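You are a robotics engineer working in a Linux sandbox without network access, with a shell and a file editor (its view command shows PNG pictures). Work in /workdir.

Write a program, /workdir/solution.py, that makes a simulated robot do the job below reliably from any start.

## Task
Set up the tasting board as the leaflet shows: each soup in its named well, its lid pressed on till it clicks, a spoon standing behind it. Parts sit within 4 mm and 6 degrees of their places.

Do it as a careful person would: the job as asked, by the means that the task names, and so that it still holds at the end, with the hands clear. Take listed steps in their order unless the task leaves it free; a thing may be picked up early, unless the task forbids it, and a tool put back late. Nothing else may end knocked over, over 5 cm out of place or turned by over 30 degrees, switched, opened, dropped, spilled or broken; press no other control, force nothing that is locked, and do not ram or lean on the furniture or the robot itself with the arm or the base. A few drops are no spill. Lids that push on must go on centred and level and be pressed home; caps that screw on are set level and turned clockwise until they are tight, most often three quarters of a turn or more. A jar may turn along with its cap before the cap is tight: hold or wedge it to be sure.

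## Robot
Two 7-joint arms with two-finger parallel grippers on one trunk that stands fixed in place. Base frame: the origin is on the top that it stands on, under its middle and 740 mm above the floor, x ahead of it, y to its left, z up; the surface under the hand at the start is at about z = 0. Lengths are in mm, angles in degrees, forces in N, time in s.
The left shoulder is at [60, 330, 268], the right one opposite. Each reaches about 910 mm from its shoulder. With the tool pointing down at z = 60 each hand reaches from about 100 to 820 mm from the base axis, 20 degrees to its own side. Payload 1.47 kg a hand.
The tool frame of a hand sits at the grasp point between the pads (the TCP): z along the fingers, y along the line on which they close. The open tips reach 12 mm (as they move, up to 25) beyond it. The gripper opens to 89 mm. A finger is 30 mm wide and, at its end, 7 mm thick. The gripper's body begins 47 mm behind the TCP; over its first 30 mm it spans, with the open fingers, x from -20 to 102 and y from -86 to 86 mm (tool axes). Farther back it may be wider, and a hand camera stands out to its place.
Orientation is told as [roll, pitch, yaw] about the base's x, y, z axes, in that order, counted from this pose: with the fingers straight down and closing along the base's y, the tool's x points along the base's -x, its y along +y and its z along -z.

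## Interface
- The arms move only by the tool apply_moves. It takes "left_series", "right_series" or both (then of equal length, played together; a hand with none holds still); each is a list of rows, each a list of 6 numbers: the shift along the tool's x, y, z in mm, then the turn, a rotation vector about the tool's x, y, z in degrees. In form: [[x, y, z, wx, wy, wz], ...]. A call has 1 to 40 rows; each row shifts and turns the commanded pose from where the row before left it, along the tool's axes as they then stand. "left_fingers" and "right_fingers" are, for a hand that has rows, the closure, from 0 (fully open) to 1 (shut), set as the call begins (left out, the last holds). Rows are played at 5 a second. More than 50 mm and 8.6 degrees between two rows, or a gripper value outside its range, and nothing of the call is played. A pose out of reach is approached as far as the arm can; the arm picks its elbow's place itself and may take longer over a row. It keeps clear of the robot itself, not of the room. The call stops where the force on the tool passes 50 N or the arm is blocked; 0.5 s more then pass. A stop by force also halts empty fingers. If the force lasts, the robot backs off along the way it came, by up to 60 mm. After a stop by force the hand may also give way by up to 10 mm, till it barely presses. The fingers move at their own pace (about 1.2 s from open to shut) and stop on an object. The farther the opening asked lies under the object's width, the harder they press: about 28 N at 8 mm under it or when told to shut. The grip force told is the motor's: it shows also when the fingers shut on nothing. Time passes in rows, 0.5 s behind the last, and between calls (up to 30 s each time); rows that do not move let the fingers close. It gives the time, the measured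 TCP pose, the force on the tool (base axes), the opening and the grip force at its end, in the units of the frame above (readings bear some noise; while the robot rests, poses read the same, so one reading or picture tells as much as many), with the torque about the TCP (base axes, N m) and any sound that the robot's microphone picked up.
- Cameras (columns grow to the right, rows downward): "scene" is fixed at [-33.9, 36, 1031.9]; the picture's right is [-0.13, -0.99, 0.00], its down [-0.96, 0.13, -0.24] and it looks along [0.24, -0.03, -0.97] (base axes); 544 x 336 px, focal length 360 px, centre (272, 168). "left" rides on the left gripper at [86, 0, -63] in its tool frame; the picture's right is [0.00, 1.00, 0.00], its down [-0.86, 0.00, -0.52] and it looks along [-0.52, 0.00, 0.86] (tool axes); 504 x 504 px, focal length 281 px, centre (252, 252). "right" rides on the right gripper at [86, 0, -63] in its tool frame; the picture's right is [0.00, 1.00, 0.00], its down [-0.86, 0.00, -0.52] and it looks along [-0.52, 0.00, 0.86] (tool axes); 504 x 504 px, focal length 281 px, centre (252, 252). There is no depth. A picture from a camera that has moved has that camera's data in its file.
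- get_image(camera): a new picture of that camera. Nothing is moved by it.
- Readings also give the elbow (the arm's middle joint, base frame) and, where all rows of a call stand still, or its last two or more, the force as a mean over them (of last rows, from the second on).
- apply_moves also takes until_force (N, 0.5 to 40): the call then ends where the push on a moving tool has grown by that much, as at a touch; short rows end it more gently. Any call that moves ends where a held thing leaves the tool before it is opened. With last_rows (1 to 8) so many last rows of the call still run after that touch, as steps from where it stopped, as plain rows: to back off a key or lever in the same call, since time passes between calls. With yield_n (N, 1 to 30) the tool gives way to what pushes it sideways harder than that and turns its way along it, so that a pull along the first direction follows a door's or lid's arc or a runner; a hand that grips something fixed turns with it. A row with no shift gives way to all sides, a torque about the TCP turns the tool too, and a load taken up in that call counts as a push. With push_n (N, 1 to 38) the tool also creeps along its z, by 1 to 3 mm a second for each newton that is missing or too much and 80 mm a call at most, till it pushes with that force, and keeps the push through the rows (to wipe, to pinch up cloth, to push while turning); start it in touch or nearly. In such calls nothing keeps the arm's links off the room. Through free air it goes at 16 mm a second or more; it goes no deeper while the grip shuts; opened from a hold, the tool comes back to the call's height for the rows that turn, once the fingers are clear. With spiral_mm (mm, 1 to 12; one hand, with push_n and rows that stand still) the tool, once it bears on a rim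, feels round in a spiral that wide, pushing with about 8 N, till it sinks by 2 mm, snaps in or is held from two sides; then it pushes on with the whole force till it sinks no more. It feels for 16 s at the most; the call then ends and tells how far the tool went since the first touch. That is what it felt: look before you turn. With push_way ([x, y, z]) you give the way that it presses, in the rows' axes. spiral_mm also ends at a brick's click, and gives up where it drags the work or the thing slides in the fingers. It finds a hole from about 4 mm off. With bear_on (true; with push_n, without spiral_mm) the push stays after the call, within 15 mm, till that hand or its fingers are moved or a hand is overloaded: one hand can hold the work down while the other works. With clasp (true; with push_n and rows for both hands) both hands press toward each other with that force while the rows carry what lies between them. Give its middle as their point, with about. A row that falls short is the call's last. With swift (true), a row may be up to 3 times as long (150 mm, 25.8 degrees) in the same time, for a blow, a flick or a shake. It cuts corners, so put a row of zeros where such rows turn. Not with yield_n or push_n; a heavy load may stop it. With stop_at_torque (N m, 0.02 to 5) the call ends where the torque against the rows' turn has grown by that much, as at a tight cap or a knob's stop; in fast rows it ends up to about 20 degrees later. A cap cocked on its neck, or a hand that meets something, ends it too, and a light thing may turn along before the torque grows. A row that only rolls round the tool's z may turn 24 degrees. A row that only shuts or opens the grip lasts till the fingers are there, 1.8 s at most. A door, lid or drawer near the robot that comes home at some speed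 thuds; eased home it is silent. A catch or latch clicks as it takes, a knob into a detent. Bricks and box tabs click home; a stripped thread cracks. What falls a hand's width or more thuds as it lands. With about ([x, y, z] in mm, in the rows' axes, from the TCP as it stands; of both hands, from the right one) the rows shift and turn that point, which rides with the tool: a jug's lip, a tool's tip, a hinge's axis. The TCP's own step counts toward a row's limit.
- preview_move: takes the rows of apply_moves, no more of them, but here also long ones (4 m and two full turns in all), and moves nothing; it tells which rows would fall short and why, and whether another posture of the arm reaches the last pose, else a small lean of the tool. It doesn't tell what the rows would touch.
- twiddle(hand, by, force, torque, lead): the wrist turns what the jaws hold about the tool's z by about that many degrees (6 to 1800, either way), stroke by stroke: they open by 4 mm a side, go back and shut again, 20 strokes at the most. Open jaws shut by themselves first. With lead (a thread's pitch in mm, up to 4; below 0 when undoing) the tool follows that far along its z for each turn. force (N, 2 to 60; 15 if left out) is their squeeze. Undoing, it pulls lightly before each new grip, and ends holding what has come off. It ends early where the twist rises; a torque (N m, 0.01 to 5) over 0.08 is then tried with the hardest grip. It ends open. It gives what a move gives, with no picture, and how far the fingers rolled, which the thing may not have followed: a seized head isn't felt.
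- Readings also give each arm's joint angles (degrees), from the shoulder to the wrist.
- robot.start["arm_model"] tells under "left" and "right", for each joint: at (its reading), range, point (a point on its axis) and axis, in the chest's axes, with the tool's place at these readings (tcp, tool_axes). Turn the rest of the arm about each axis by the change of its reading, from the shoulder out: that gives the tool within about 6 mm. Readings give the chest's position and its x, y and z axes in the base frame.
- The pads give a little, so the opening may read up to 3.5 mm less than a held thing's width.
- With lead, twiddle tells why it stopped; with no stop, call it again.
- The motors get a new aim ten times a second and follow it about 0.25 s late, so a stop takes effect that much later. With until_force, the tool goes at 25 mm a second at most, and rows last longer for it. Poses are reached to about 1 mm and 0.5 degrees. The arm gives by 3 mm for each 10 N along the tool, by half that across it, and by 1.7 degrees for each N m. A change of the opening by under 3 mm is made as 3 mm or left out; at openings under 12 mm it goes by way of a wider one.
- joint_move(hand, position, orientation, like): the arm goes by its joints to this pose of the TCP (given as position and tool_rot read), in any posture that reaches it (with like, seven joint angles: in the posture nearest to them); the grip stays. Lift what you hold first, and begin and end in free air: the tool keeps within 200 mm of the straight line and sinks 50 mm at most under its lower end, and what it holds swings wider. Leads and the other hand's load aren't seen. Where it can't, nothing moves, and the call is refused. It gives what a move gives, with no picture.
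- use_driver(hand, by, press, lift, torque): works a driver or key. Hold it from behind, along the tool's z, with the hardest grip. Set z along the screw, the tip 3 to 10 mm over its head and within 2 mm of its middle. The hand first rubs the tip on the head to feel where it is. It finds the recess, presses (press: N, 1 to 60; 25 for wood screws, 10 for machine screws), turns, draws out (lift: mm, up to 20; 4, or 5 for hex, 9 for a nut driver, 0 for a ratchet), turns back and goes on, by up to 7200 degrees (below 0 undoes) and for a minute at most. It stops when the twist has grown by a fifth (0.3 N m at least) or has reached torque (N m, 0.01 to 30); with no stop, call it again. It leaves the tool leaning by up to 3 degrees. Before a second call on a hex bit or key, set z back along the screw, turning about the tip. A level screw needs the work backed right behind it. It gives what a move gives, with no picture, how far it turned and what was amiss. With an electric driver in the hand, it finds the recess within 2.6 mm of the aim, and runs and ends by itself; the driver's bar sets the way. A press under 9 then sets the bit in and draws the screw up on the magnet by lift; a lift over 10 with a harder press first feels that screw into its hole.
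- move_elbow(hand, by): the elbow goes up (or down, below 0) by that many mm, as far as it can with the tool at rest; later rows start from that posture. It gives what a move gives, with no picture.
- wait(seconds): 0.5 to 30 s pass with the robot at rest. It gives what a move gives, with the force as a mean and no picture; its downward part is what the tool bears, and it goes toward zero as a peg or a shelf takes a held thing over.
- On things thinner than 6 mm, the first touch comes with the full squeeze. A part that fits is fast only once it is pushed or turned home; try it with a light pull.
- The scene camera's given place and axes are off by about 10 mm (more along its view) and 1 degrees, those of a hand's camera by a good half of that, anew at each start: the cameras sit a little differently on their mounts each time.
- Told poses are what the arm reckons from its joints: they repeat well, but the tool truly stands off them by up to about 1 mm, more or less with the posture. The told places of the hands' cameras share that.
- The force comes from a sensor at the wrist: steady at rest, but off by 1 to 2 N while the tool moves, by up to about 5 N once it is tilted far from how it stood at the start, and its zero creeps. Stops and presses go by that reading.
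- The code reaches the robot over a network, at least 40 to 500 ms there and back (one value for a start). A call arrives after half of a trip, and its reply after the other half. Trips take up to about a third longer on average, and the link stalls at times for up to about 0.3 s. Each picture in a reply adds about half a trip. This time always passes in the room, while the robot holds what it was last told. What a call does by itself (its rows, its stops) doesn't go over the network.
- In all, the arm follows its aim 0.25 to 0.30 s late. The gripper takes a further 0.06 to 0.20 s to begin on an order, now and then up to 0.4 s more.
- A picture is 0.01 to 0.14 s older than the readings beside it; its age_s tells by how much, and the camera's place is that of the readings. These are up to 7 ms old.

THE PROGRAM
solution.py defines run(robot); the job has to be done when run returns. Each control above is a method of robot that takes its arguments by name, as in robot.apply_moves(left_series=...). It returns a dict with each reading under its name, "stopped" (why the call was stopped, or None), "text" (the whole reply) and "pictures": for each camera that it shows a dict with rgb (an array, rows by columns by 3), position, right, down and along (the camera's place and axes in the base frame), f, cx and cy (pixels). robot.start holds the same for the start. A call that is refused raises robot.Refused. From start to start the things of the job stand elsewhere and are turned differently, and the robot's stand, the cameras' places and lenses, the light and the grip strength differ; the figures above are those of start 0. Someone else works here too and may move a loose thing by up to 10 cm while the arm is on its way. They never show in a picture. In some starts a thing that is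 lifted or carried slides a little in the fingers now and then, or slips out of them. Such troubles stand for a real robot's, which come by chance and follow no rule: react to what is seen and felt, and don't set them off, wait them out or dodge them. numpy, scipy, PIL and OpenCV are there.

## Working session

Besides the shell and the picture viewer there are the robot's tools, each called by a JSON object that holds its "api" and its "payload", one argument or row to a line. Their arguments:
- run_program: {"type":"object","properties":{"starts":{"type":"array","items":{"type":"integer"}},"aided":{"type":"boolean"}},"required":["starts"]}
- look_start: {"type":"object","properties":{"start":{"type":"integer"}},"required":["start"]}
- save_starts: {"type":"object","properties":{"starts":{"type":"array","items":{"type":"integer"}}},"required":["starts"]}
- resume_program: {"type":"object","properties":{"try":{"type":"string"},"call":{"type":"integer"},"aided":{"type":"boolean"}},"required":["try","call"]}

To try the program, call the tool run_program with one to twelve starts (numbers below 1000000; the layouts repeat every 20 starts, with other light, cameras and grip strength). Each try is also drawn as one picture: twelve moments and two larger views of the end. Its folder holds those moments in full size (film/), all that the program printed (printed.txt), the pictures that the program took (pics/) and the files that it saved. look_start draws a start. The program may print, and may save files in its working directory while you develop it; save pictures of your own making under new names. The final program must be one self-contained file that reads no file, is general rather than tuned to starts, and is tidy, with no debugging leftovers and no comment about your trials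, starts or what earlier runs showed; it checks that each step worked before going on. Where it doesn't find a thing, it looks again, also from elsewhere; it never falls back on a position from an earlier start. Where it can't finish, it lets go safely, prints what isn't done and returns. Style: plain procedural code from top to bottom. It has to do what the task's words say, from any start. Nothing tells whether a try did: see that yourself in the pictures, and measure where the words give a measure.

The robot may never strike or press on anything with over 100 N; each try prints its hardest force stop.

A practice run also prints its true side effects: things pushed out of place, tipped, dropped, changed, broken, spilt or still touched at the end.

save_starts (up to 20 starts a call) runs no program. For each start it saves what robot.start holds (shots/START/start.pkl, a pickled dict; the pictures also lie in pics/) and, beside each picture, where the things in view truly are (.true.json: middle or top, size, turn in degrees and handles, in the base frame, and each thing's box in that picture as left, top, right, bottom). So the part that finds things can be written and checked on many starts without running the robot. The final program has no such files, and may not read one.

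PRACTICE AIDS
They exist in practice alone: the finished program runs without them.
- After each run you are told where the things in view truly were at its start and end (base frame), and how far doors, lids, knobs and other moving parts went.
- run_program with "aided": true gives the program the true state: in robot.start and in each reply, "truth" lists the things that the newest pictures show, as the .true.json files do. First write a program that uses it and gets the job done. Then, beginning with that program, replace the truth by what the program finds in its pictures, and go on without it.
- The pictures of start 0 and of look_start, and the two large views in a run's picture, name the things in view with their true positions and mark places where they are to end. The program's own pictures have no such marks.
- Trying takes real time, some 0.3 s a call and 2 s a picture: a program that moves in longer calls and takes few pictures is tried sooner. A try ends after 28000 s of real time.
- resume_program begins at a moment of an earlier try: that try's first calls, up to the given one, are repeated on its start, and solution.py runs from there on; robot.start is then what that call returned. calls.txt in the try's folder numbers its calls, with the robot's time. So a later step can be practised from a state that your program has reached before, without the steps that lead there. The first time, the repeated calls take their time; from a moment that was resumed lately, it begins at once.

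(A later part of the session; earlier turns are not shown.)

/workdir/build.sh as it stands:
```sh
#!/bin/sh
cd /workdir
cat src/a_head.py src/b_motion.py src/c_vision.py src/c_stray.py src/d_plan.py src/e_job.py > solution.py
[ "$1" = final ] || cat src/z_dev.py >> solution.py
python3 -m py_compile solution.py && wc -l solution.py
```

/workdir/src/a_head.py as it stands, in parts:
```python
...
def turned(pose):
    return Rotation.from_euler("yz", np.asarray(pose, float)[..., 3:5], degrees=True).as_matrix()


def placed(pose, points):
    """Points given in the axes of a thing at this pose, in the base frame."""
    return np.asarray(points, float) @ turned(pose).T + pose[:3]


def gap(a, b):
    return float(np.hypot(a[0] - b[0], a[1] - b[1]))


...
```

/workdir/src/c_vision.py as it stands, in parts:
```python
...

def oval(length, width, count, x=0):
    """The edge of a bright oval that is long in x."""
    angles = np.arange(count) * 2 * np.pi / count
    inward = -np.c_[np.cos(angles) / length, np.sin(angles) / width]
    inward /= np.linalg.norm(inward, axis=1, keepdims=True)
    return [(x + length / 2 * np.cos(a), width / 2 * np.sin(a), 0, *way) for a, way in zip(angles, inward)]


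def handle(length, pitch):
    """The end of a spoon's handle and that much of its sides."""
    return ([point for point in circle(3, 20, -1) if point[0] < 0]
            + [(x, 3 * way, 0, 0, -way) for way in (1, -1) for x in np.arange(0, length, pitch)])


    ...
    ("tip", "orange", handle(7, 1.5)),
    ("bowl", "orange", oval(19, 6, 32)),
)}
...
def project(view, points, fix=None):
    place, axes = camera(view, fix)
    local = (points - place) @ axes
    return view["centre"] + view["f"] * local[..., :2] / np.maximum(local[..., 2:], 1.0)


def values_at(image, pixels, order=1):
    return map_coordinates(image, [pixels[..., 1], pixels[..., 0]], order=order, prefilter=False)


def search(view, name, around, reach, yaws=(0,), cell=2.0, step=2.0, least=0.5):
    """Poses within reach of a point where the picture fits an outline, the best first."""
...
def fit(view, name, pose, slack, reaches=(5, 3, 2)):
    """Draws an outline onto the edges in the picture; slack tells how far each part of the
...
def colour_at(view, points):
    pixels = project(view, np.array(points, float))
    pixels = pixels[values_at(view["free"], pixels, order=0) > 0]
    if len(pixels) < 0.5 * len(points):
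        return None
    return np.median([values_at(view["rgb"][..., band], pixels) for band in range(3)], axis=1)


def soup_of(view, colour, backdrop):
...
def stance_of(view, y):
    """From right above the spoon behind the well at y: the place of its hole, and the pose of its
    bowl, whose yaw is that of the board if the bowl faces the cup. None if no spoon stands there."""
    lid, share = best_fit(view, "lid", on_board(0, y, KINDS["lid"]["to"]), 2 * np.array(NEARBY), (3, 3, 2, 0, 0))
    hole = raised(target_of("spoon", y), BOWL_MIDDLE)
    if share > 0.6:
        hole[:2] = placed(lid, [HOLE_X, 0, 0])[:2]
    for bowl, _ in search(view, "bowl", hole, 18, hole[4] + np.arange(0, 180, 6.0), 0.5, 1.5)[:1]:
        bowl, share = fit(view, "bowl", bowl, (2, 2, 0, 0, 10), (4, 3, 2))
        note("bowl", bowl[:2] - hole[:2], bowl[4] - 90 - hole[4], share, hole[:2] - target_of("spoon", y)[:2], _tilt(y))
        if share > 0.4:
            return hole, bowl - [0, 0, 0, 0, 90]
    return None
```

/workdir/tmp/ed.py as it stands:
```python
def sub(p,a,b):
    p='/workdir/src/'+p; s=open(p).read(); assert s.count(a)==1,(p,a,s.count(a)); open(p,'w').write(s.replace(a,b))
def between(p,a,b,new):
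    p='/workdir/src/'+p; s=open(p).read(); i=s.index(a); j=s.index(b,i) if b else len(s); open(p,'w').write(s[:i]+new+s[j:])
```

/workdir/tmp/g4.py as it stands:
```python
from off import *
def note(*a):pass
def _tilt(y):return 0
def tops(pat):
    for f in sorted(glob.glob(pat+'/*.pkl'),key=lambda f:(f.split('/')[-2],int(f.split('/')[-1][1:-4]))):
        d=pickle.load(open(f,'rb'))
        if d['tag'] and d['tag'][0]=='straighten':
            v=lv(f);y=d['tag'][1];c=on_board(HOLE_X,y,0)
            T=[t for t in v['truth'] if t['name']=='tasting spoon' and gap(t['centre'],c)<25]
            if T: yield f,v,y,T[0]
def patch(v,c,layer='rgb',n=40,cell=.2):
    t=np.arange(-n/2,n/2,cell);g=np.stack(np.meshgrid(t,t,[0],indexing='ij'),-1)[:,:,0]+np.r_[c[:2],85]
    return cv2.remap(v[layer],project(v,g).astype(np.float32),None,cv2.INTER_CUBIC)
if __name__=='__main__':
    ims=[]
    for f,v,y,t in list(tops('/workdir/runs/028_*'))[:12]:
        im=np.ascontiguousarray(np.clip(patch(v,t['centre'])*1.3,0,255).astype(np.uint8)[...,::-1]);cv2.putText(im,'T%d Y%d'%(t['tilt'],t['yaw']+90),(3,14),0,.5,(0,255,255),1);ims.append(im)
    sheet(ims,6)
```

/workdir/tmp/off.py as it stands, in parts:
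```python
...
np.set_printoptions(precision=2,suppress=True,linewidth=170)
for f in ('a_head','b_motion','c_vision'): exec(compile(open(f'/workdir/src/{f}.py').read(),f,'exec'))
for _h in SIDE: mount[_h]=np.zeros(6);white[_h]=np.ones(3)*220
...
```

View /workdir/tmp/a.png

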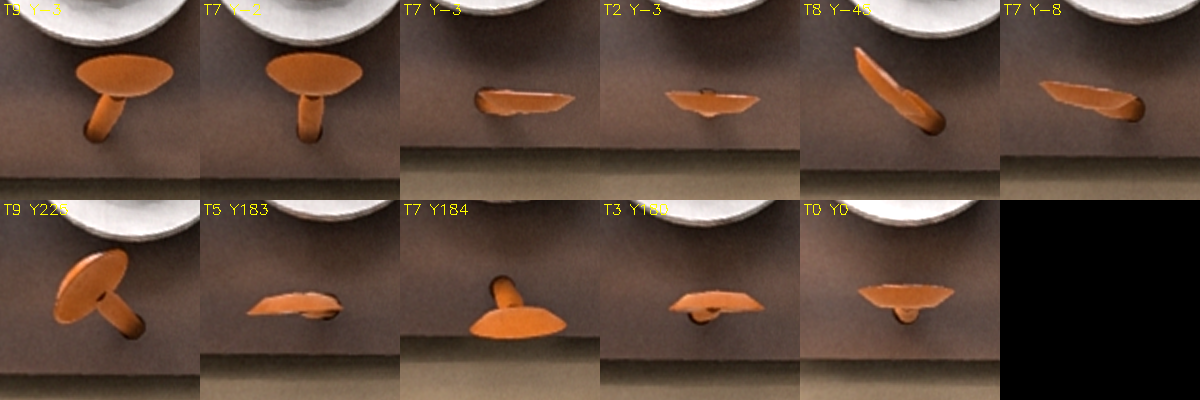

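```bash
cd /workdir && python3 - <<'E'
import sys;sys.path.insert(0,'tmp')
from ed import *
F='c_vision.py'
between(F,'def oval(','def handle(','''def polygon(corners, pitch):
    """The edge of a bright shape whose corners are given anticlockwise."""
    points = []
    for start, end in zip(np.array(corners), np.roll(corners, -1, axis=0)):
        length = np.linalg.norm(end - start)
        way, count = (end - start) / length, int(length / pitch)
        points += [(*(start + way * length * (n + 1) / (count + 1)), 0, -way[1], way[0]) for n in range(count)]
    return points


''')
sub(F,'oval(19, 6, 32)','polygon([(-3, 9.8), (-3, -9.8), (1.3, -5.7), (1.3, 5.7)], 1.2)')
between(F,'''    for bowl, _ in search(view, "bowl"''','''    return None


XXX''','') if 0 else None
s=open('src/'+F).read();i=s.index('    for bowl, _ in search(view, "bowl"')
s=s[:i]+'''    for bowl, _ in search(view, "bowl", hole, 18, hole[4] + np.arange(-180, 180, 6.0), 0.4, 1.0, least=0.3)[:1]:
        bowl, share = fit(view, "bowl", bowl, (2, 2, 0, 0, 10), (4, 3))
        note("bowl", bowl[:2] - hole[:2], bowl[4] - hole[4], share, _, _tilt(y))
        return hole, bowl
    return None


'''
open('src/'+F,'w').write(s)
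E
cat > tmp/g5.py <<'E'
from g4 import *
import g4,off
off.note=lambda *a:print(*[np.round(x,2) if not isinstance(x,str) else x for x in a[1:5]],end=' ');off._tilt=lambda y:0
for f,v,y,t in tops(sys.argv[1]):
    s=stance_of(v,y);B=[b for b in v['truth'] if b['name']=='tasting board'][0]
    print('| T%d Y%d'%(t['tilt'],t['yaw']+90),np.array(t['centre'][:2])-B['centre'][:2]-[50,y])
E
python3 tmp/g5.py '/workdir/runs/028_*'; grep -n "oval\|BOWL_OFFSET" src/*.py
```

```text
src/a_head.py:28:BOWL_MIDDLE, BOWL_OFFSET = 76.0, 0.9   # along a spoon from the end of its handle, and off its axis
src/c_stray.py:4:    """Points round an oval and a step ahead of each; it lies level, or upright if across is 2."""Traceback (most recent call last):
  File "/workdir/tmp/g5.py", line 4, in <module>
    for f,v,y,t in tops(sys.argv[1]):
                        ^^^
NameError: name 'sys' is not defined. Did you forget to import 'sys'?
```

```bash
cd /workdir && sed -i 's/^BOWL_MIDDLE, BOWL_OFFSET = .*/BOWL_MIDDLE = 76.0                  # along a spoon from the end of its handle/' src/a_head.py; sed -i '1i import sys' tmp/g5.py; python3 tmp/g5.py '/workdir/runs/028_*'
```

```text
Traceback (most recent call last):
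  File "/workdir/tmp/g5.py", line 6, in <module>
    s=stance_of(v,y);B=[b for b in v['truth'] if b['name']=='tasting board'][0]
  File "c_vision", line 279, in stance_of
NameError: name 'target_of' is not defined
```

```bash
cd /workdir && sed -i "s/for f in ('a_head','b_motion','c_vision')/for f in ('a_head','b_motion','c_vision','d_plan')/" tmp/off.py; python3 tmp/g5.py '/workdir/runs/028_*'
```

```text
[-10.79   3.42] 3.86 0.36 0.79 | T9 Y-3 [-5.  3.]
[-11.02  -1.19] 2.77 0.33 0.81 | T7 Y-2 [-5.  0.]
[3.22 5.57] -3.01 0.52 1.0 | T7 Y-3 [1. 4.]
[3.31 1.92] -3.13 0.42 1.0 | T2 Y-3 [1. 0.]
[-1.65 -4.8 ] -34.33 0.58 0.99 | T8 Y-45 [-4. -5.]
[-0.56 -4.09] 162.71 0.58 1.0 | T7 Y-8 [-1. -5.]
[-7.4  -4.63] -93.07 0.3 0.79 | T9 Y225 [-5. -5.]
[-0.09 -4.82] -180.66 0.52 1.0 | T5 Y183 [-1. -4.]
[8.68 4.44] -172.46 0.42 0.87 | T7 Y184 [3. 1.]
[1.39 4.1 ] 3.1 0.39 0.96 | T3 Y180 [-2.  1.]
[-0.18  0.39] 0.12 0.64 1.0 | T0 Y0 [-2.  0.]
```

```bash
cd /workdir && python3 - <<'E'
F='c_vision.py'
s=open('src/'+F).read();i=s.index('    for bowl, _ in search(view, "bowl"')
s=s[:i]+'''    ticks = np.arange(-24, 24, 0.25)
    grid = np.stack(np.meshgrid(ticks, ticks, [0]), axis=-1).reshape(-1, 3) + hole[:3]
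    blot = grid[values_at(view["orange"], project(view, grid)) > 40]
    if len(blot) < 600:
        return None
    first, second = max(product(cv2.convexHull(np.float32(blot[:, :2]))[:, 0], repeat=2), key=lambda tips: gap(*tips))
    bowl = np.r_[(first + second) / 2, hole[2], 0, np.degrees(np.arctan2(*(first - second) * [-1, 1]))]
    local = (blot - bowl[:3]) @ turned(bowl)
    bowl[4] += 180 * (local[np.abs(local[:, 1]) > 4.5, 0].mean() < 0)
    bowl[:3] = placed(bowl, [3, 0, 0])
    fitted, share = fit(view, "bowl", bowl, (1, 1, 0, 0, 10), (3, 3))
    note("bowl", bowl[:2] - hole[:2], (bowl[4] - hole[4] + 180) % 360 - 180, np.r_[fitted[:2] - hole[:2], fitted[4] - bowl[4], share], gap(first, second), _tilt(y))
    return (hole, fitted) if 15 < gap(first, second) < 25 else None


'''
open('src/'+F,'w').write(s)
E
python3 tmp/g5.py '/workdir/runs/028_*'
```

```text
[-7.09  4.99] -141.03 [-6.53  5.27 -1.85  0.27] 21.51 | T9 Y-3 [-5.  3.]
[-13.49   1.49] 175.47 [-13.08   1.57  -0.37   0.42] 18.56 | T7 Y-2 [-5.  0.]
[4.5  6.96] 1.72 [ 3.34  6.46 -4.1   0.48] 17.76 | T7 Y-3 [1. 4.]
[3.74 1.18] -3.53 [3.31 1.96 0.49 0.42] 15.78 | T2 Y-3 [1. 0.]
[-3.1  -8.46] -40.71 [-3.38 -7.06  5.15  0.58] 21.8 | T8 Y-45 [-4. -5.]
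[ 2.02 -8.3 ] -15.34 [ 0.88 -7.    5.76  0.61] 19.71 | T7 Y-8 [-1. -5.]
[-4.71 -6.04] 44.04 [-5.24 -6.92  5.77  0.36] 19.1 | T9 Y225 [-5. -5.]
[-0.62 -6.38] -177.37 [-0.12 -4.9  -3.06  0.55] 17.02 | T5 Y183 [-1. -4.]
[6.39 2.85] -174.56 [ 8.06  3.65 -1.29  0.48] 18.83 | T7 Y184 [3. 1.]
[-2.37  3.26] 177.61 [-1.73  3.06  2.73  0.48] 17.27 | T3 Y180 [-2.  1.]
[0.62 0.33] -0.73 [-0.18  0.52  1.08  0.58] 17.25 | T0 Y0 [-2.  0.]
```

```bash
cd /workdir && ./build.sh && wc -l src/* solution.py && cat src/a_head.py src/b_motion.py
```

```text
1391 solution.py
    77 src/a_head.py
   189 src/b_motion.py
   103 src/c_stray.py
   296 src/c_vision.py
   181 src/d_plan.py
    26 src/dev0.py
    45 src/dev1.py
    20 src/dev2.py
   484 src/e_job.py
    61 src/z_dev.py
  1391 solution.py
  2873 total
"""Sets up the soup tasting board: cups into their wells, lids pressed on, spoons stood behind.

Lengths are in mm and angles in degrees, in the base frame. A pose is (x, y, z, pitch, yaw).
For a hand, the pitch leans the tool about the line on which its fingers close, and the yaw
counts on past half a turn, so that it also tells how far the wrist is wound.
"""
from itertools import product

import cv2
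import numpy as np
from scipy.ndimage import map_coordinates
from scipy.optimize import least_squares
from scipy.spatial.transform import Rotation

SIDE = {"left": 1, "right": -1}
OTHER = {"left": "right", "right": "left"}
SHOULDER = {"left": np.array([60.0, 330, 268]), "right": np.array([60.0, -330, 268])}
TOOL_DOWN = np.diag([-1.0, 1.0, -1.0])
FULL_WIDTH = 88.8
EASY, CRAMPED, WALL = range(3)

# The board, in its own axes: x away from the label strip, y along the row of wells.
WELL_YS = (120, 40, -40, -120)
BOARD_TOP, HOLE_X = 22.6, 50.0
TABLE_HALF, TABLE_BACK = 600, 265   # the free top, counted from the board in its middle
BLOCK_YS = (66, 22, -22, -66)
BLOCK_TOP, BLOCK_FLOOR = 22.0, 6.0
BOWL_MIDDLE = 76.0                  # along a spoon from the end of its handle
TIP_ROUNDING = np.array([1.0, 0, 1.4])   # from that end to where its rounded outline shows
CARRY_HEIGHT = 32.0                 # of a carried thing's underside: enough to clear the board
SOUP_HUES = {"tomato": 15, "corn": 51, "split pea": 75}
DARK_SOUP = "black bean"

# A thing's pose is that of its marked point: a cup's rim, a lid's flange, a spoon's lower end.
# Per kind: that point's height over the thing's underside and its height where the thing belongs,
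# how far the TCP stands above it in the grip, the thing's radius, and its width in the grip.
KINDS = {
    "cup": {"depth": 44.2, "to": 53.2, "above": 1.0, "radius": 26.0, "open": 70, "shut": 46, "width": 50},
    "lid": {"depth": 7.4, "to": 56.6, "above": 25.0, "radius": 28.4, "open": 52, "shut": 28, "width": 37},
    "spoon": {"depth": 0.0, "to": 9.0, "above": 73.0, "radius": 3.0, "open": 30, "shut": 0, "width": 6},
}
# Where along its axis a fallen thing may be gripped, the best place first.
FALLEN_GRIPS = {"cup": (-2,), "lid": (-3.7,), "spoon": (42, 33, 24, 15)}

readings = {}   # the robot's latest readings
replies = []    # what the robot has told of each move
aim = {}        # per hand: the commanded pose and the commanded tool axes
mount = {}      # per hand: how its camera really sits (a shift and a turn in the camera's axes)
white = {}      # per hand: the colour that white has in its camera
world = {}      # what was last seen of the things on the table


def turned(pose):
    return Rotation.from_euler("yz", np.asarray(pose, float)[..., 3:5], degrees=True).as_matrix()


def placed(pose, points):
    """Points given in the axes of a thing at this pose, in the base frame."""
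    return np.asarray(points, float) @ turned(pose).T + pose[:3]


def gap(a, b):
    return float(np.hypot(a[0] - b[0], a[1] - b[1]))


def at_height(pose, z):
    return np.r_[pose[:2], z, pose[3:]]


def raised(pose, by):
    return pose + np.array([0, 0, by, 0, 0])


class Stuck(Exception):
    """A step cannot be done; the text tells why."""


# ---------------------------------------------------------------- moving the arms

def tool_axes(pose):
    return turned(pose) @ TOOL_DOWN


def bearing(hand, pose):
    out = np.asarray(pose)[..., :2] - SHOULDER[hand][:2]
    return np.degrees(np.arctan2(out[..., 1], out[..., 0]))


def winding(hand, pose):
    """How far the last joint is turned, from 0 at one end of its range to 360 at the other."""
    return SIDE[hand] * (np.asarray(pose)[..., 4] - bearing(hand, pose))


def arm_span(hand, poses):
    """About how far the wrist stands from the shoulder at these poses."""
    along = tool_axes(poses)[..., 2]
    flange = poses[..., :3] - 247 * along - SHOULDER[hand]
    depth = (flange * along).sum(axis=-1)
    return np.hypot(depth, np.sqrt((flange ** 2).sum(axis=-1) - depth ** 2) - 76)


def within_reach(hand, poses):
    """Whether the arm takes these poses neither stretched, folded nor wound to its end."""
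    flange, span = poses[..., :3] - 247 * tool_axes(poses)[..., 2], arm_span(hand, poses)
    own, other = (np.linalg.norm((flange - SHOULDER[arm])[..., :2], axis=-1) for arm in (hand, OTHER[hand]))
    clear = (other > 230) & ((own > 205) | (flange[..., 2] > 230))
    return clear & (span > 100) & (span < 630) & (np.abs(winding(hand, poses) - 180) < 148)


def measured(hand):
    """The hand's pose as it reads, with the yaw wound as it was commanded, and its axes."""
    place, turn = np.array(readings[hand + "_position"]), readings[hand + "_tool_rot"]
    axes = Rotation.from_euler("xyz", turn, degrees=True).as_matrix()
    wound = aim[hand][0][4] if hand in aim else bearing(hand, place) + SIDE[hand] * (readings[hand + "_joint angles"][6] + 180)
    yaw = np.degrees(np.arctan2(-axes[0, 1], axes[1, 1]))
    pitch = np.degrees(np.arctan2(-axes[2, 0], axes[2, 2]))
    return np.r_[place, pitch, yaw + 360 * round((wound - yaw) / 360)], axes @ TOOL_DOWN


def steps_along(start, waypoints, step, turn=7.5):
    """Poses from start through the waypoints, a row apart, easing in and out of each long leg."""
    poses = []
    for end in np.array(waypoints, float):
        span = max(np.linalg.norm(end[:3] - start[:3]) / step, np.hypot(*(end[3:] - start[3:])) / turn)
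        pace = np.ones(max(int(np.ceil(span)), 1))
        if span > 1.5 and 8 < step <= 50:
            pace = np.r_[0.4, pace, 0.4]
        poses += [start + (end - start) * part for part in np.cumsum(pace) / pace.sum()]
        start = end
    return np.array(poses)


def rows_for(hand, poses):
    place, axes = aim[hand][0][:3], aim[hand][1]
    rows = []
    for pose in poses:
        new_axes = tool_axes(pose)
        turn = Rotation.from_matrix(axes.T @ new_axes).as_rotvec(degrees=True)
        rows.append(np.r_[axes.T @ (pose[:3] - place), turn].tolist())
        place, axes = pose[:3], new_axes
    return {hand + "_series": rows}


def arm_frames(hand, joints):
    """A point on each joint's axis, those axes, and the tool's place and axes, at these angles."""
    model, points, axes = readings["arm_model"][hand], [], []
    steps = Rotation.from_rotvec(model["axis"] * (joints - model["at"])[:, None], degrees=True).as_matrix()
    turn, shift = np.eye(3), np.array(readings["chest position"])
    for point, axis, step in zip(np.array(model["point"]), np.array(model["axis"]), steps):
        points.append(turn @ point + shift)
        axes.append(turn @ axis)
        turn, shift = turn @ step, shift + turn @ (point - step @ point)
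    return np.array(points), np.array(axes), turn @ model["tcp"] + shift, turn @ np.transpose(model["tool_axes"])


def strain(hand, waypoints):
    """Follows the arm through the waypoints as it goes with the least motion of its joints. Gives
    WALL if the elbow would near the side wall, CRAMPED if it would swing far or a joint near its end."""
    joints, worst = np.array(readings[hand + "_joint angles"], float), EASY
    for pose in steps_along(aim[hand][0], waypoints, 25):
        points, axes, place, tool = arm_frames(hand, joints)
        if points[3, 1] + 90 * abs(axes[3, 1]) > world["middle"][1] + TABLE_HALF - 70:
            return WALL
        if abs(axes[3, 2]) > 0.72 or joints[3] > 174 or np.abs(joints[[0, 2, 4]]).max() > 150:
            worst = CRAMPED
        error = np.r_[pose[:3] - place, 300 * Rotation.from_matrix(tool_axes(pose) @ tool.T).as_rotvec()]
        joints += np.degrees(np.linalg.lstsq(np.vstack([np.cross(axes, place - points).T, 300 * axes.T]), error, rcond=1e-3)[0])
    return worst


def can_follow(robot, hand, waypoints, allowed=CRAMPED):
    """Whether the arm would get through the waypoints with no more than that strain."""
    if strain(hand, waypoints) > allowed:
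        return False
    try:
        reply = robot.preview_move(**rows_for(hand, steps_along(aim[hand][0], waypoints, 300, 45)))
    except robot.Refused:
        return False
    return "fall short" not in reply["text"]


def move(robot, hand, waypoints, step=45, width=None, rest=0, **options):
    """Moves through the waypoints; returns why the arm stopped early, or None."""
    poses = steps_along(aim[hand][0], waypoints, step)
    poses = np.vstack([poses] + [poses[-1:]] * rest)
    if width is not None:
        options[hand + "_fingers"] = float(np.clip(1 - width / FULL_WIDTH, 0, 1))
    for first in range(0, len(poses), 40):
        part = poses[first:first + 40]
        reply = robot.apply_moves(**rows_for(hand, part), **options)
        readings.update(reply)
        replies.append(reply["text"])
        stopped = reply["stopped"] or ("out of reach" if "out of reach" in reply["text"] else None)
        if not stopped:
            aim[hand] = part[-1], tool_axes(part[-1])
            continue
        nearest = part[np.argmin(np.linalg.norm(part[:, :3] - readings[hand + "_position"], axis=1))]
        nearest = at_height(nearest, readings[hand + "_position"][2])
        aim[hand] = nearest, tool_axes(nearest)
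        if "row's line" not in stopped:
            aim[hand] = measured(hand)
        return stopped
    return None


def set_fingers(robot, hand, width):
    move(robot, hand, [aim[hand][0]], width=width)
    return readings[hand + "_gripper_width"]


def rise(robot, hand, z, step=30):
    """Goes straight up to that height, if the hand is lower."""
    top = at_height(aim[hand][0], z)
    for _ in range(3):
        if aim[hand][0][2] < z - 0.5:
            move(robot, hand, [top], step)


def lower(robot, hand, pose, force, step=4):
    """Goes gently down to a pose, taking out what the arm lags sideways; tells of a touch."""
    for left, pace in ((10, 5), (0, step)):
        if aim[hand][0][2] > pose[2] + left + 0.5:
            lag = np.clip(aim[hand][0][:2] - measured(hand)[0][:2], -1.5, 1.5)
            if move(robot, hand, [pose + np.r_[lag, left, 0, 0]], pace, until_force=force):
                return True
    return False


def way_between(start, pose, height):
    """Waypoints from start to a pose, at that height or above, over the open middle of the table."""
    first, last = (at_height(place, max(place[2], height)) for place in (start, pose))
    way = [first, last, pose]
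    if gap(first, last) > 90 or abs(first[4] - last[4]) > 20:
        way[1:1] = [np.r_[np.clip(place[0], 270, world["middle"][0] + 55), place[1:]] for place in (first, last)]
    return [place for place, before in zip(way, [start] + way) if np.abs(place - before).max() > 0.01] or [pose]


def travel(robot, hand, pose, height, step=45, width=None):
    """Takes an empty hand to a pose by way of that height; returns why it didn't get there, or None."""
    park(robot, OTHER[hand])
    if strain(hand, way_between(aim[hand][0], pose, height)) == WALL:
        park(robot, hand)
    way = way_between(aim[hand][0], pose, height)
    return "no room for the elbow" if strain(hand, way) == WALL else move(robot, hand, way, step, width)


def park(robot, hand):
    """Takes the hand aside and sets the elbow up; the left one leans away from the wall."""
    side, here = SIDE[hand], aim[hand][0]
    pose = np.array([350, side * max(side * world["middle"][1] + 400, 340), 330, 0, side * 90.0])
    if np.abs(here - pose).max() < 10:
        return
    clear = np.r_[np.clip(here[0], 270, world["middle"][0] + 55), here[1], max(here[2], 260), here[3:]]
    if np.abs(clear - here).max() > 1:
        move(robot, hand, [at_height(here, max(here[2], 190)), clear])
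    lean = 25 * (hand == "left")
    joints = [-side * bearing(hand, pose) - lean, -35, 0.7 * lean, 130, 0.4 * lean, 85, winding(hand, pose) - 180]
    try:
        readings.update(robot.joint_move(hand=hand, position=pose[:3].tolist(), orientation=[0.0, 0.0, pose[4]], like=joints))
        aim[hand] = pose, tool_axes(pose)
        if readings["stopped"]:
            aim[hand] = measured(hand)
    except robot.Refused:
        move(robot, hand, [pose])
```

```bash
cd /workdir && cat src/c_vision.py src/c_stray.py
```

```text
# ---------------------------------------------------------------- outlines of the things
# An outline is a list of edge points (x, y, z), each with the level direction (dx, dy) in
# which the picture gets brighter there.

def circle(radius, count, brighter, x=0, y=0, z=0):
    """A round edge; brighter is 1 where the outside is the brighter side, else -1."""
    angles = np.arange(count) * 2 * np.pi / count
    return [(x + radius * c, y + radius * s, z, brighter * c, brighter * s)
            for c, s in zip(np.cos(angles), np.sin(angles))]


def oblong(x0, x1, half, pitch, z=0):
    """The edge of a bright oblong."""
    along, across = np.arange(-half + 5, half - 4, pitch), np.arange(x0 + 4, x1 - 3, pitch / 3)
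    return ([(x, y, z, way, 0) for x, way in ((x0, 1), (x1, -1)) for y in along]
            + [(x, way * half, z, 0, -way) for way in (1, -1) for x in across])


def polygon(corners, pitch):
    """The edge of a bright shape whose corners are given anticlockwise."""
    points = []
    for start, end in zip(np.array(corners), np.roll(corners, -1, axis=0)):
        length = np.linalg.norm(end - start)
        way, count = (end - start) / length, int(length / pitch)
        points += [(*(start + way * length * (n + 1) / (count + 1)), 0, -way[1], way[0]) for n in range(count)]
    return points


def handle(length, pitch):
    """The end of a spoon's handle and that much of its sides."""
    return ([point for point in circle(3, 20, -1) if point[0] < 0]
            + [(x, 3 * way, 0, 0, -way) for way in (1, -1) for x in np.arange(0, length, pitch)])


STRIP_EDGE = oblong(-58, -30, 160.2, 10, z=0.4)
HOLE_EDGES = [point for y in WELL_YS for point in circle(3.6, 10, 1, x=HOLE_X, y=y)]
WELL_EDGES = [point for y in WELL_YS for point in circle(20.7, 20, 1, y=y)]

# Each outline comes with the layer of the picture in which it shows best.
OUTLINES = {name: (layer, np.array(points, float)) for name, layer, points in (
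    ("strip", "grey", STRIP_EDGE),
    ("board", "grey", STRIP_EDGE + HOLE_EDGES),
    ("bare board", "grey", STRIP_EDGE + HOLE_EDGES + WELL_EDGES),
    ("well", "grey", circle(20.7, 32, 1)),
    ("hole", "grey", circle(3.6, 20, 1)),
    ("cup", "blue", circle(25.7, 32, -1) + circle(23.8, 32, 1)),
    ("far cup", "blue", circle(26.6, 24, -1) + circle(22.6, 24, 1)),
    ("lid", "blue", circle(28.4, 48, -1)),
    ("held lid", "blue", circle(18.2, 32, -1, z=10.6) + [point for point in circle(28.4, 48, -1, z=-7.4) if point[0] < -8]),
    ("block", "blue", oblong(-22, 22, 85, 8)),
    ("leaflet", "blue", [(0, y, 0, 1, 0) for y in range(-200, 201, 20)] + 3 * [(8, 214, 0, 0, -1), (8, -214, 0, 0, 1)]),
    ("tip", "orange", handle(7, 1.5)),
    ("bowl", "orange", polygon([(-3, 9.8), (-3, -9.8), (1.3, -5.7), (1.3, 5.7)], 1.2)),
)}
NEARBY = [(x, y, 0) for x in (0, -4, 4) for y in (0, -4, 4)]


def hand_boxes(width):
    """The fingers, their links, the body and the camera as boxes (low, high) in tool axes."""
    half, tip = width / 2, 25 - 13 * (width / FULL_WIDTH) ** 3
    boxes = []
    for way in (1, -1):
        boxes += [np.sort([[-15, way * half, tip - 40], [15, way * (half + 12), tip]], axis=0),
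                  np.sort([[-18, way * (half + 4), -47], [18, way * (half + 36), tip - 36]], axis=0)]
    return np.array(boxes + [[[-40, -half - 42, -260], [40, half + 42, -47]], [[0, -40, -110], [102, 40, -47]]])


# ---------------------------------------------------------------- seeing

def make_view(hand, picture):
    """A picture with its camera, and with a mask of what the fingers leave free."""
    left, _, right = np.linalg.svd(np.array([picture["right"], picture["down"], picture["along"]], float).T)
    view = {"hand": hand, "told place": np.array(picture["position"], float), "told axes": left @ right,
            "f": picture["f"], "centre": np.array([picture["cx"], picture["cy"]]) - 0.5,
            "rgb": picture["rgb"].astype(np.float32)}
    view["blue"] = cv2.GaussianBlur(view["rgb"][..., 2], (0, 0), 0.6)
    view["grey"] = cv2.GaussianBlur(view["rgb"].mean(axis=2), (0, 0), 0.6)
    balanced = cv2.GaussianBlur(view["rgb"], (0, 0), 0.6) * np.float32(255 / white[hand])
    hue = cv2.cvtColor(balanced, cv2.COLOR_RGB2HSV)[..., 0]
    view["orange"] = np.clip(balanced[..., 0] - 1.7 * balanced[..., 2], 0, 80) * np.clip((14 - np.abs(hue - 25)) / 4, 0, 1)
    view["free"] = np.zeros(view["grey"].shape, np.float32)
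    view["free"][4:-4, 4:-4] = 1
    pose, axes = measured(hand)
    for box in hand_boxes(readings[hand + "_gripper_width"])[:4]:
        hide(view, np.array(list(product(*box.T))) @ axes.T + pose[:3])
    return view


def hide(view, points):
    """Masks the part of the picture that a body with these corners covers."""
    cv2.fillConvexPoly(view["free"], cv2.convexHull(np.clip(project(view, points), -5000, 5000).astype(np.int32)), 0)


def look(robot, hand):
    return make_view(hand, robot.get_image(camera=hand)["pictures"][hand])


def camera(view, fix=None):
    fix = mount[view["hand"]] if fix is None else fix
    axes = view["told axes"]
    return view["told place"] + axes @ fix[:3], axes @ Rotation.from_rotvec(fix[3:], degrees=True).as_matrix()


def project(view, points, fix=None):
    place, axes = camera(view, fix)
    local = (points - place) @ axes
    return view["centre"] + view["f"] * local[..., :2] / np.maximum(local[..., 2:], 1.0)


def values_at(image, pixels, order=1):
    return map_coordinates(image, [pixels[..., 1], pixels[..., 0]], order=order, prefilter=False)


def search(view, name, around, reach, yaws=(0,), cell=2.0, step=2.0, least=0.5):
    """Poses within reach of a point where the picture fits an outline, the best first."""
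    layer, outline = OUTLINES[name]
    margin, size = int((np.hypot(*outline[:, :2].T).max() + step) / cell) + 2, int(reach / cell)
    ticks = np.arange(-size - margin, size + margin + 1) * cell
    grid = np.stack(np.meshgrid(ticks, ticks, [0], indexing="ij"), axis=-1)[:, :, 0] + around[:3]
    pixels = project(view, grid).astype(np.float32)
    top = np.log(cv2.remap(view[layer], pixels, None, cv2.INTER_LINEAR) + 10)
    top[cv2.remap(view["free"], pixels, None, cv2.INTER_NEAREST) == 0] = np.nan
    scores = np.zeros((len(yaws), 2 * size + 1, 2 * size + 1), np.float32)
    for score, yaw in zip(scores, yaws):
        turn = turned([0, 0, 0, 0, yaw])[:2, :2]
        for point in outline:
            sides = [np.rint(turn @ (point[:2] + way * step * point[3:5]) / cell).astype(int) + margin for way in (1, -1)]
            bright, dark = (top[row:row + 2 * size + 1, column:column + 2 * size + 1] for row, column in sides)
            score += np.nan_to_num(np.tanh((bright - dark) / 0.15)) / len(outline)
    best = scores.max(axis=0)
    spread = int(20 / cell) * 2 + 1
    peaks = np.argwhere((best >= least) & (best == cv2.dilate(best, np.ones((spread, spread)))))
    peaks = sorted(map(tuple, peaks), key=lambda peak: -best[peak])[:10]
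    return [(np.r_[grid[row + margin, column + margin], 0, yaws[scores[:, row, column].argmax()]], best[row, column])
            for row, column in peaks]


def match_edges(view, name, pose, reach):
    """For each point of the outline at this pose: the edge nearby in the picture, if any."""
    layer, outline = OUTLINES[name]
    points, ways = outline[:, :3], np.c_[outline[:, 3:], np.zeros(len(outline))]
    pixels, beside, ahead = (project(view, placed(pose, points + shift)) for shift in (0, np.cross(ways, [0, 0, 0.1]), 0.1 * ways))
    normals = (beside - pixels)[:, ::-1] * [1, -1]
    normals *= np.sign((normals * (ahead - pixels)).sum(axis=1, keepdims=True)) / (np.linalg.norm(normals, axis=1, keepdims=True) + 1e-9)
    ticks = np.arange(-reach - 0.75, reach + 0.76, 0.25)
    profiles = values_at(view[layer], pixels[:, None] + ticks[:, None] * normals[:, None], order=3)
    slopes = profiles[:, 4:] - profiles[:, :-4]
    peak = np.clip(slopes.argmax(axis=1), 1, slopes.shape[1] - 2)
    before, at, after = (slopes[np.arange(len(peak)), peak + k] for k in (-1, 0, 1))
    offsets = ticks[2:-2][peak] + 0.125 * np.clip((before - after) / (before - 2 * at + after - 1e-9), -2, 2)
    visible = values_at(view["free"], pixels, order=0) > 0
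    found = visible & (at > 1 + 0.02 * profiles.mean(axis=1)) & (np.abs(offsets) < reach)
    return points[found], (pixels + offsets[:, None] * normals)[found], normals[found], visible.sum()


def misfit(view, match, pose, fix=None):
    points, pixels, normals, _ = match
    return ((project(view, placed(pose, points), fix) - pixels) * normals).sum(axis=1)


def fit(view, name, pose, slack, reaches=(5, 3, 2)):
    """Draws an outline onto the edges in the picture; slack tells how far each part of the
    pose may be off. Returns the pose and the share of the visible outline that bears it out."""
    first, slack = np.array(pose, float), np.array(slack, float)
    change = np.zeros(5)
    for reach in reaches:
        match = match_edges(view, name, first + change * slack, reach)
        if len(match[0]) < 8 or match[3] < 0.3 * len(OUTLINES[name][1]):
            return first, 0.0

        def errors(trial):
            off = misfit(view, match, first + trial * slack) / (0.2 * reach)
            return np.r_[np.sign(off) * np.sqrt(np.log1p(off ** 2)), trial]

        change = least_squares(errors, change, max_nfev=20).x
    pose = first + change * slack
    return pose, (np.abs(misfit(view, match, pose)) < 1.0).sum() / match[3]


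def best_fit(view, name, pose, shifts, slack, reaches=(5, 3, 2)):
    """The best of the fits that begin at these shifts from the pose."""
    return max((fit(view, name, pose + np.r_[shift, 0, 0], slack, reaches) for shift in shifts), key=lambda result: result[1])


def colour_at(view, points):
    pixels = project(view, np.array(points, float))
    pixels = pixels[values_at(view["free"], pixels, order=0) > 0]
    if len(pixels) < 0.5 * len(points):
        return None
    return np.median([values_at(view["rgb"][..., band], pixels) for band in range(3)], axis=1)


def soup_of(view, colour, backdrop):
    """Which soup has this colour. Glare only adds white, so the white part is left out."""
    light, around = (np.array([colour, backdrop]) / white[view["hand"]]) ** 2.2
    tint = light - light.min()
    if tint.max() < 0.25 * around.max():
        return DARK_SOUP
    hue = cv2.cvtColor(np.float32([[tint ** (1 / 2.2)]]), cv2.COLOR_RGB2HSV)[0, 0, 0]
    return min(SOUP_HUES, key=lambda soup: abs((hue - SOUP_HUES[soup] + 180) % 360 - 180))


def soup_in(view, cup):
    colour = colour_at(view, placed(cup, np.array(circle(6, 8, 1) + circle(11, 8, 1))[:, :3]))
    return None if colour is None else soup_of(view, colour, np.median(view["rgb"][view["free"] > 0], axis=0))


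def find_board(view, around, reach, name="board"):
    """The board's pose, from its white label strip and its holes; None if it isn't in view."""
    around, yaws = np.r_[around[:2], BOARD_TOP], np.arange(-30, 31, 2.0)
    rough = "strip" if name == "board" else name
    for pose, _ in search(view, rough, around, reach, yaws, cell=3, step=4, least=0.25)[:2]:
        pose, share = fit(view, name, pose, (9, 9, 8, 0, 3), (12, 8, 5, 3, 2))
        if share > 0.7:
            return pose
    return None


def calibrate(hand, matches, board):
    """Works out how the camera sits, from views of the board with the wrist turned several ways."""
    def errors(values):
        fix, board, shifts = values[:6], np.r_[values[6:8], BOARD_TOP, 0, values[8]], values[9:].reshape(-1, 3)
        offs = [misfit(view, match, board + np.r_[shift, 0, 0], fix) / 0.3 for (view, match), shift in zip(matches, shifts)]
        offs = np.concatenate(offs)
        return np.r_[np.sign(offs) * np.sqrt(2 * np.sqrt(1 + offs ** 2) - 2), fix * [0.2, 0.2, 0.12, 2, 2, 2], 4 * shifts.ravel()]

    first = np.r_[mount[hand], board[[0, 1, 4]], np.zeros(3 * len(matches))]
    values = least_squares(errors, first, max_nfev=40).x
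    mount[hand] = values[:6]
    return np.r_[values[6:8], BOARD_TOP, 0, values[8]]


def on_board(x, y, z):
    board = world["board"]
    return np.r_[placed(board, [x, y, 0])[:2], z, 0, board[4]]


def in_block(y):
    block = world["block"]
    return np.r_[placed(block, [0, y, 0])[:2], BLOCK_FLOOR, 0, block[4]]


def over_board(poses, margin=0):
    local = np.abs((poses[..., :3] - world["board"][:3]) @ turned(world["board"]))
    return (local[..., 0] < 63 + margin) & (local[..., 1] < 165 + margin)


def loose(pose):
    """Whether a place lies on the free top: not on the board, nor among the stock behind."""
    middle = world["middle"]
    return not over_board(pose) and 0 < pose[0] < middle[0] + TABLE_BACK and abs(pose[1] - middle[1]) < TABLE_HALF


def find_block(view, around, reach):
    fits = [fit(view, "block", pose, (4, 4, 0, 0, 3))
            for pose, _ in search(view, "block", np.r_[around[:2], BLOCK_TOP], reach, np.arange(-90, 90, 5.0), 3, 5, least=0.7)[:3]]
    fits = [(share, pose) for pose, share in fits if share > 0.8 and loose(pose)]
    return max(fits, key=lambda pair: pair[0])[1] if fits else None


def notice(view, around, reach):
    """Notes the loose cups and lids that the view shows within reach of a point."""
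    for pose, _ in search(view, "far cup", np.r_[around[:2], KINDS["cup"]["depth"]], reach, cell=1, least=0.65):
        soup = soup_in(view, pose)
        if soup and loose(pose):
            world["cups"] = {name: cup for name, cup in world["cups"].items() if gap(cup, pose) > 25} | {soup: pose}
    for pose, _ in search(view, "lid", np.r_[around[:2], KINDS["lid"]["depth"]], reach, step=4, least=0.7):
        pose, share = fit(view, "lid", pose, (4, 4, 0, 0, 0))
        colour = colour_at(view, placed(pose, np.array(circle(24, 16, 1))[:, :3]))
        pale = colour is not None and np.ptp(np.log(colour / white[view["hand"]])) < 0.25
        if share > 0.85 and pale and loose(pose):
            world["lids"] = [lid for lid in world["lids"] if gap(lid, pose) > 35] + [pose]


def stance_of(view, y):
    """From right above the spoon behind the well at y: the place of its hole, and the pose of its
    bowl, whose yaw is that of the board if the bowl faces the cup. None if no spoon stands there."""
    lid, share = best_fit(view, "lid", on_board(0, y, KINDS["lid"]["to"]), 2 * np.array(NEARBY), (3, 3, 2, 0, 0))
    hole = raised(target_of("spoon", y), BOWL_MIDDLE)
    if share > 0.6:
        hole[:2] = placed(lid, [HOLE_X, 0, 0])[:2]
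    ticks = np.arange(-24, 24, 0.25)
    grid = np.stack(np.meshgrid(ticks, ticks, [0]), axis=-1).reshape(-1, 3) + hole[:3]
    blot = grid[values_at(view["orange"], project(view, grid)) > 40]
    if len(blot) < 600:
        return None
    first, second = max(product(cv2.convexHull(np.float32(blot[:, :2]))[:, 0], repeat=2), key=lambda tips: gap(*tips))
    bowl = np.r_[(first + second) / 2, hole[2], 0, np.degrees(np.arctan2(*(first - second) * [-1, 1]))]
    local = (blot - bowl[:3]) @ turned(bowl)
    bowl[4] += 180 * (local[np.abs(local[:, 1]) > 4.5, 0].mean() < 0)
    bowl[:3] = placed(bowl, [3, 0, 0])
    fitted, share = fit(view, "bowl", bowl, (1, 1, 0, 0, 10), (3, 3))
    note("bowl", bowl[:2] - hole[:2], (bowl[4] - hole[4] + 180) % 360 - 180, np.r_[fitted[:2] - hole[:2], fitted[4] - bowl[4], share], gap(first, second), _tilt(y))
    return (hole, fitted) if 15 < gap(first, second) < 25 else None


# ---------------------------------------------------------------- finding a thing that has fallen

def loop(wide, long, z, across=0, count=20):
    """Points round an oval and a step ahead of each; it lies level, or upright if across is 2."""
    angles = np.arange(count)[:, None] * 2 * np.pi / count + [0, 0.1]
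    points = np.zeros((count, 2, 3)) + [0, 0, z]
    points[..., 1] += wide * np.sin(angles)
    points[..., across] += long * np.cos(angles)
    return points


# Per kind: the height of its middle over its marked point, its edges, and points inside it.
SHAPES = {
    "cup": (-18, np.vstack([loop(24.8, 24.8, 0, count=36), loop(18, 18, -44, count=12)]),
            np.vstack([loop(17, 17, -10, count=6), loop(12, 12, -34, count=6)])[:, 0]),
    "lid": (0, np.vstack([loop(28.4, 28.4, 0), loop(28.4, 28.4, -7.4), loop(18.2, 18.2, 10.6, count=14)]),
            np.vstack([loop(25, 25, -3, count=10), loop(12, 12, 8, count=3), loop(0, 0, -3, count=1)])[:, 0]),
    "spoon": (45, np.vstack([loop(9.5, 15, BOWL_MIDDLE, 2), [[(0, y, z), (0, y, z + 1)] for y in (-3, 3) for z in range(3, 60, 5)]]),
              np.vstack([loop(6, 11, BOWL_MIDDLE, 2, 6)[:, 0], [(0, 0, z) for z in (2, 4, 20, 40, 55)]])),
}


def evidence(view, kind):
    """Three layers: the edges in the picture with their direction (as twice its angle, in two
    parts), and how much the colour is like that of the thing."""
    light = np.log(cv2.GaussianBlur(view["rgb"], (0, 0), 0.7) / np.float32(white[view["hand"]]) + 0.03)
    down, right = np.gradient(light, axis=(0, 1))
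    slopes = right + 1j * down
    edges = (slopes ** 2).sum(axis=2) / ((np.abs(slopes) ** 2).sum(axis=2) + 0.004)
    red, blue = light[..., 0] - light[..., 1], light[..., 2] - light[..., 1]
    pale = np.clip(2.5 - np.hypot(red + 0.02, blue - 0.03) / 0.08, 0, 1) * np.clip((light[..., 1] + 1.1) / 0.2, 0, 1)
    unlike_wood = np.clip(np.hypot((red - 0.22) / 0.2, (blue + 0.17) / 0.16) - 0.8, 0, 0.5) * 2
    like = {"cup": unlike_wood * (1 - 0.7 * pale), "lid": pale, "spoon": np.clip(view["orange"] / 40, 0, 1)}[kind]
    return np.dstack([edges.real, edges.imag, like]).astype(np.float32) * view["free"][..., None]


def clearance(points, margin):
    """How high these points are over the table, the board or what sits in its wells, all taken
    to be wider by the margin."""
    local = (points - world["board"][:3]) @ turned(world["board"])
    ground = BOARD_TOP * over_board(points, margin)
    for y in WELL_YS:
        off = np.hypot(local[..., 0], local[..., 1] - y)
        ground[off < 20.7 - margin] = 9
        for kind, top in (("cup", 53), ("lid", 63)):
            if (kind, y) in world["done"]:
                ground[off < KINDS[kind]["radius"] + margin] = top
    return points[..., 2] - ground


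def support(views, layers, kind, poses):
    """How well the pictures bear out the thing's edges and colour, with its middle at these poses."""
    middle, edges, inside = SHAPES[kind]
    points = (np.vstack([edges[:, 0], edges[:, 1], inside]) - [0, 0, middle]) @ turned(poses).transpose(0, 2, 1) + poses[:, None, :3]
    count, length, scores = len(edges), np.linalg.norm(edges[:, 1] - edges[:, 0], axis=1), []
    for view, layer in zip(views, layers):
        pixels = project(view, points).astype(np.float32)
        values = cv2.remap(layer, pixels, None, cv2.INTER_LINEAR)
        scale = np.linalg.norm(poses[:, :3] - view["told place"], axis=1, keepdims=True) / view["f"] / length
        along = (pixels[:, count:2 * count] - pixels[:, :count]) @ [1, 1j] * scale + 1e-6
        fits = -((values[:, :count, :2] @ [1, -1j]) * along ** 2).real / np.maximum(np.abs(along), np.abs(along) ** 2)
        scores.append((0.3 + fits.mean(axis=1)) * values[:, 2 * count:, 2].mean(axis=1))
    lowest = clearance(points, -5).min(axis=1)
    return np.mean(scores, axis=0) - np.clip(0.03 * (np.abs(lowest - 2) - 5), 0, 0.3)


def settle(views, layers, kind, middle):
    """The pose with its middle near that point that fits the pictures best, and how well it does.
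    Poses are tried at random, and the best of them are varied less and less."""
    rng, best = np.random.default_rng(0), np.tile(np.r_[middle, 0, 0, 0], (400, 1))
    for spread, keep in ((7, 200), (4, 100), (3, 60), (2, 40), (1.5, 20), (1, 10), (0.6, 10), (0.3, 1)):
        trials = np.repeat(best, 20, axis=0)
        trials += rng.normal(size=trials.shape) * spread * np.repeat([1, 0.025 if kind == "spoon" else 0.05], 3)
        trials[:, 3:] /= np.linalg.norm(trials[:, 3:], axis=1, keepdims=True)
        poses = np.c_[trials[:, :3], np.degrees(np.arccos(trials[:, 5])), np.degrees(np.arctan2(trials[:, 4], trials[:, 3]))]
        scores = support(views, [cv2.GaussianBlur(layer, (0, 0), 0.7 + 0.5 * spread) for layer in layers], kind, poses)
        best = trials[np.argsort(-scores)[:keep]]
    return poses[scores.argmax()], scores.max()


def locate(views, kind, around, reach, others):
    """The middle and turn of a thing that may lie any way round within reach of a point, apart
    from the middles of the others. None if the pictures don't show it."""
    layers, ticks = [evidence(view, kind) for view in views], np.arange(-reach, reach + 1, 4)
    middles = np.array(list(product(around[0] + ticks, around[1] + ticks, range(3, 45 if kind == "spoon" else 66, 4))))
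    likeness = np.mean([values_at(cv2.GaussianBlur(layer[..., 2], (0, 0), 3 if kind == "spoon" else 12), project(view, middles))
                        for view, layer in zip(views, layers)], axis=0)
    likeness[(np.abs(clearance(middles, -5) - 18) > 20) | ((middles - world["leaflet"][:3]) @ turned(world["leaflet"])[:, 0] > 10)] = 0
    likeness[np.abs((middles - world["block"][:3]) @ turned(world["block"]) / [22, 85, 99]).max(axis=1) < 1] = 0
    for other in others:
        likeness[np.linalg.norm(middles - other, axis=1) < 28] = 0
    found = [(None, 0)]
    for _ in range(6 if reach > 50 else 2):
        middle = middles[likeness.argmax()]
        likeness[np.linalg.norm(middles - middle, axis=1) < 30] = 0
        pose, score = settle(views, layers, kind, middle)
        if all(np.linalg.norm(pose[:3] - other) > 20 for other in others):
            found.append((pose, score))
    pose, score = max(found, key=lambda pair: pair[1])
    note("located", pose, score)
    return pose if score > 0.5 else None
```

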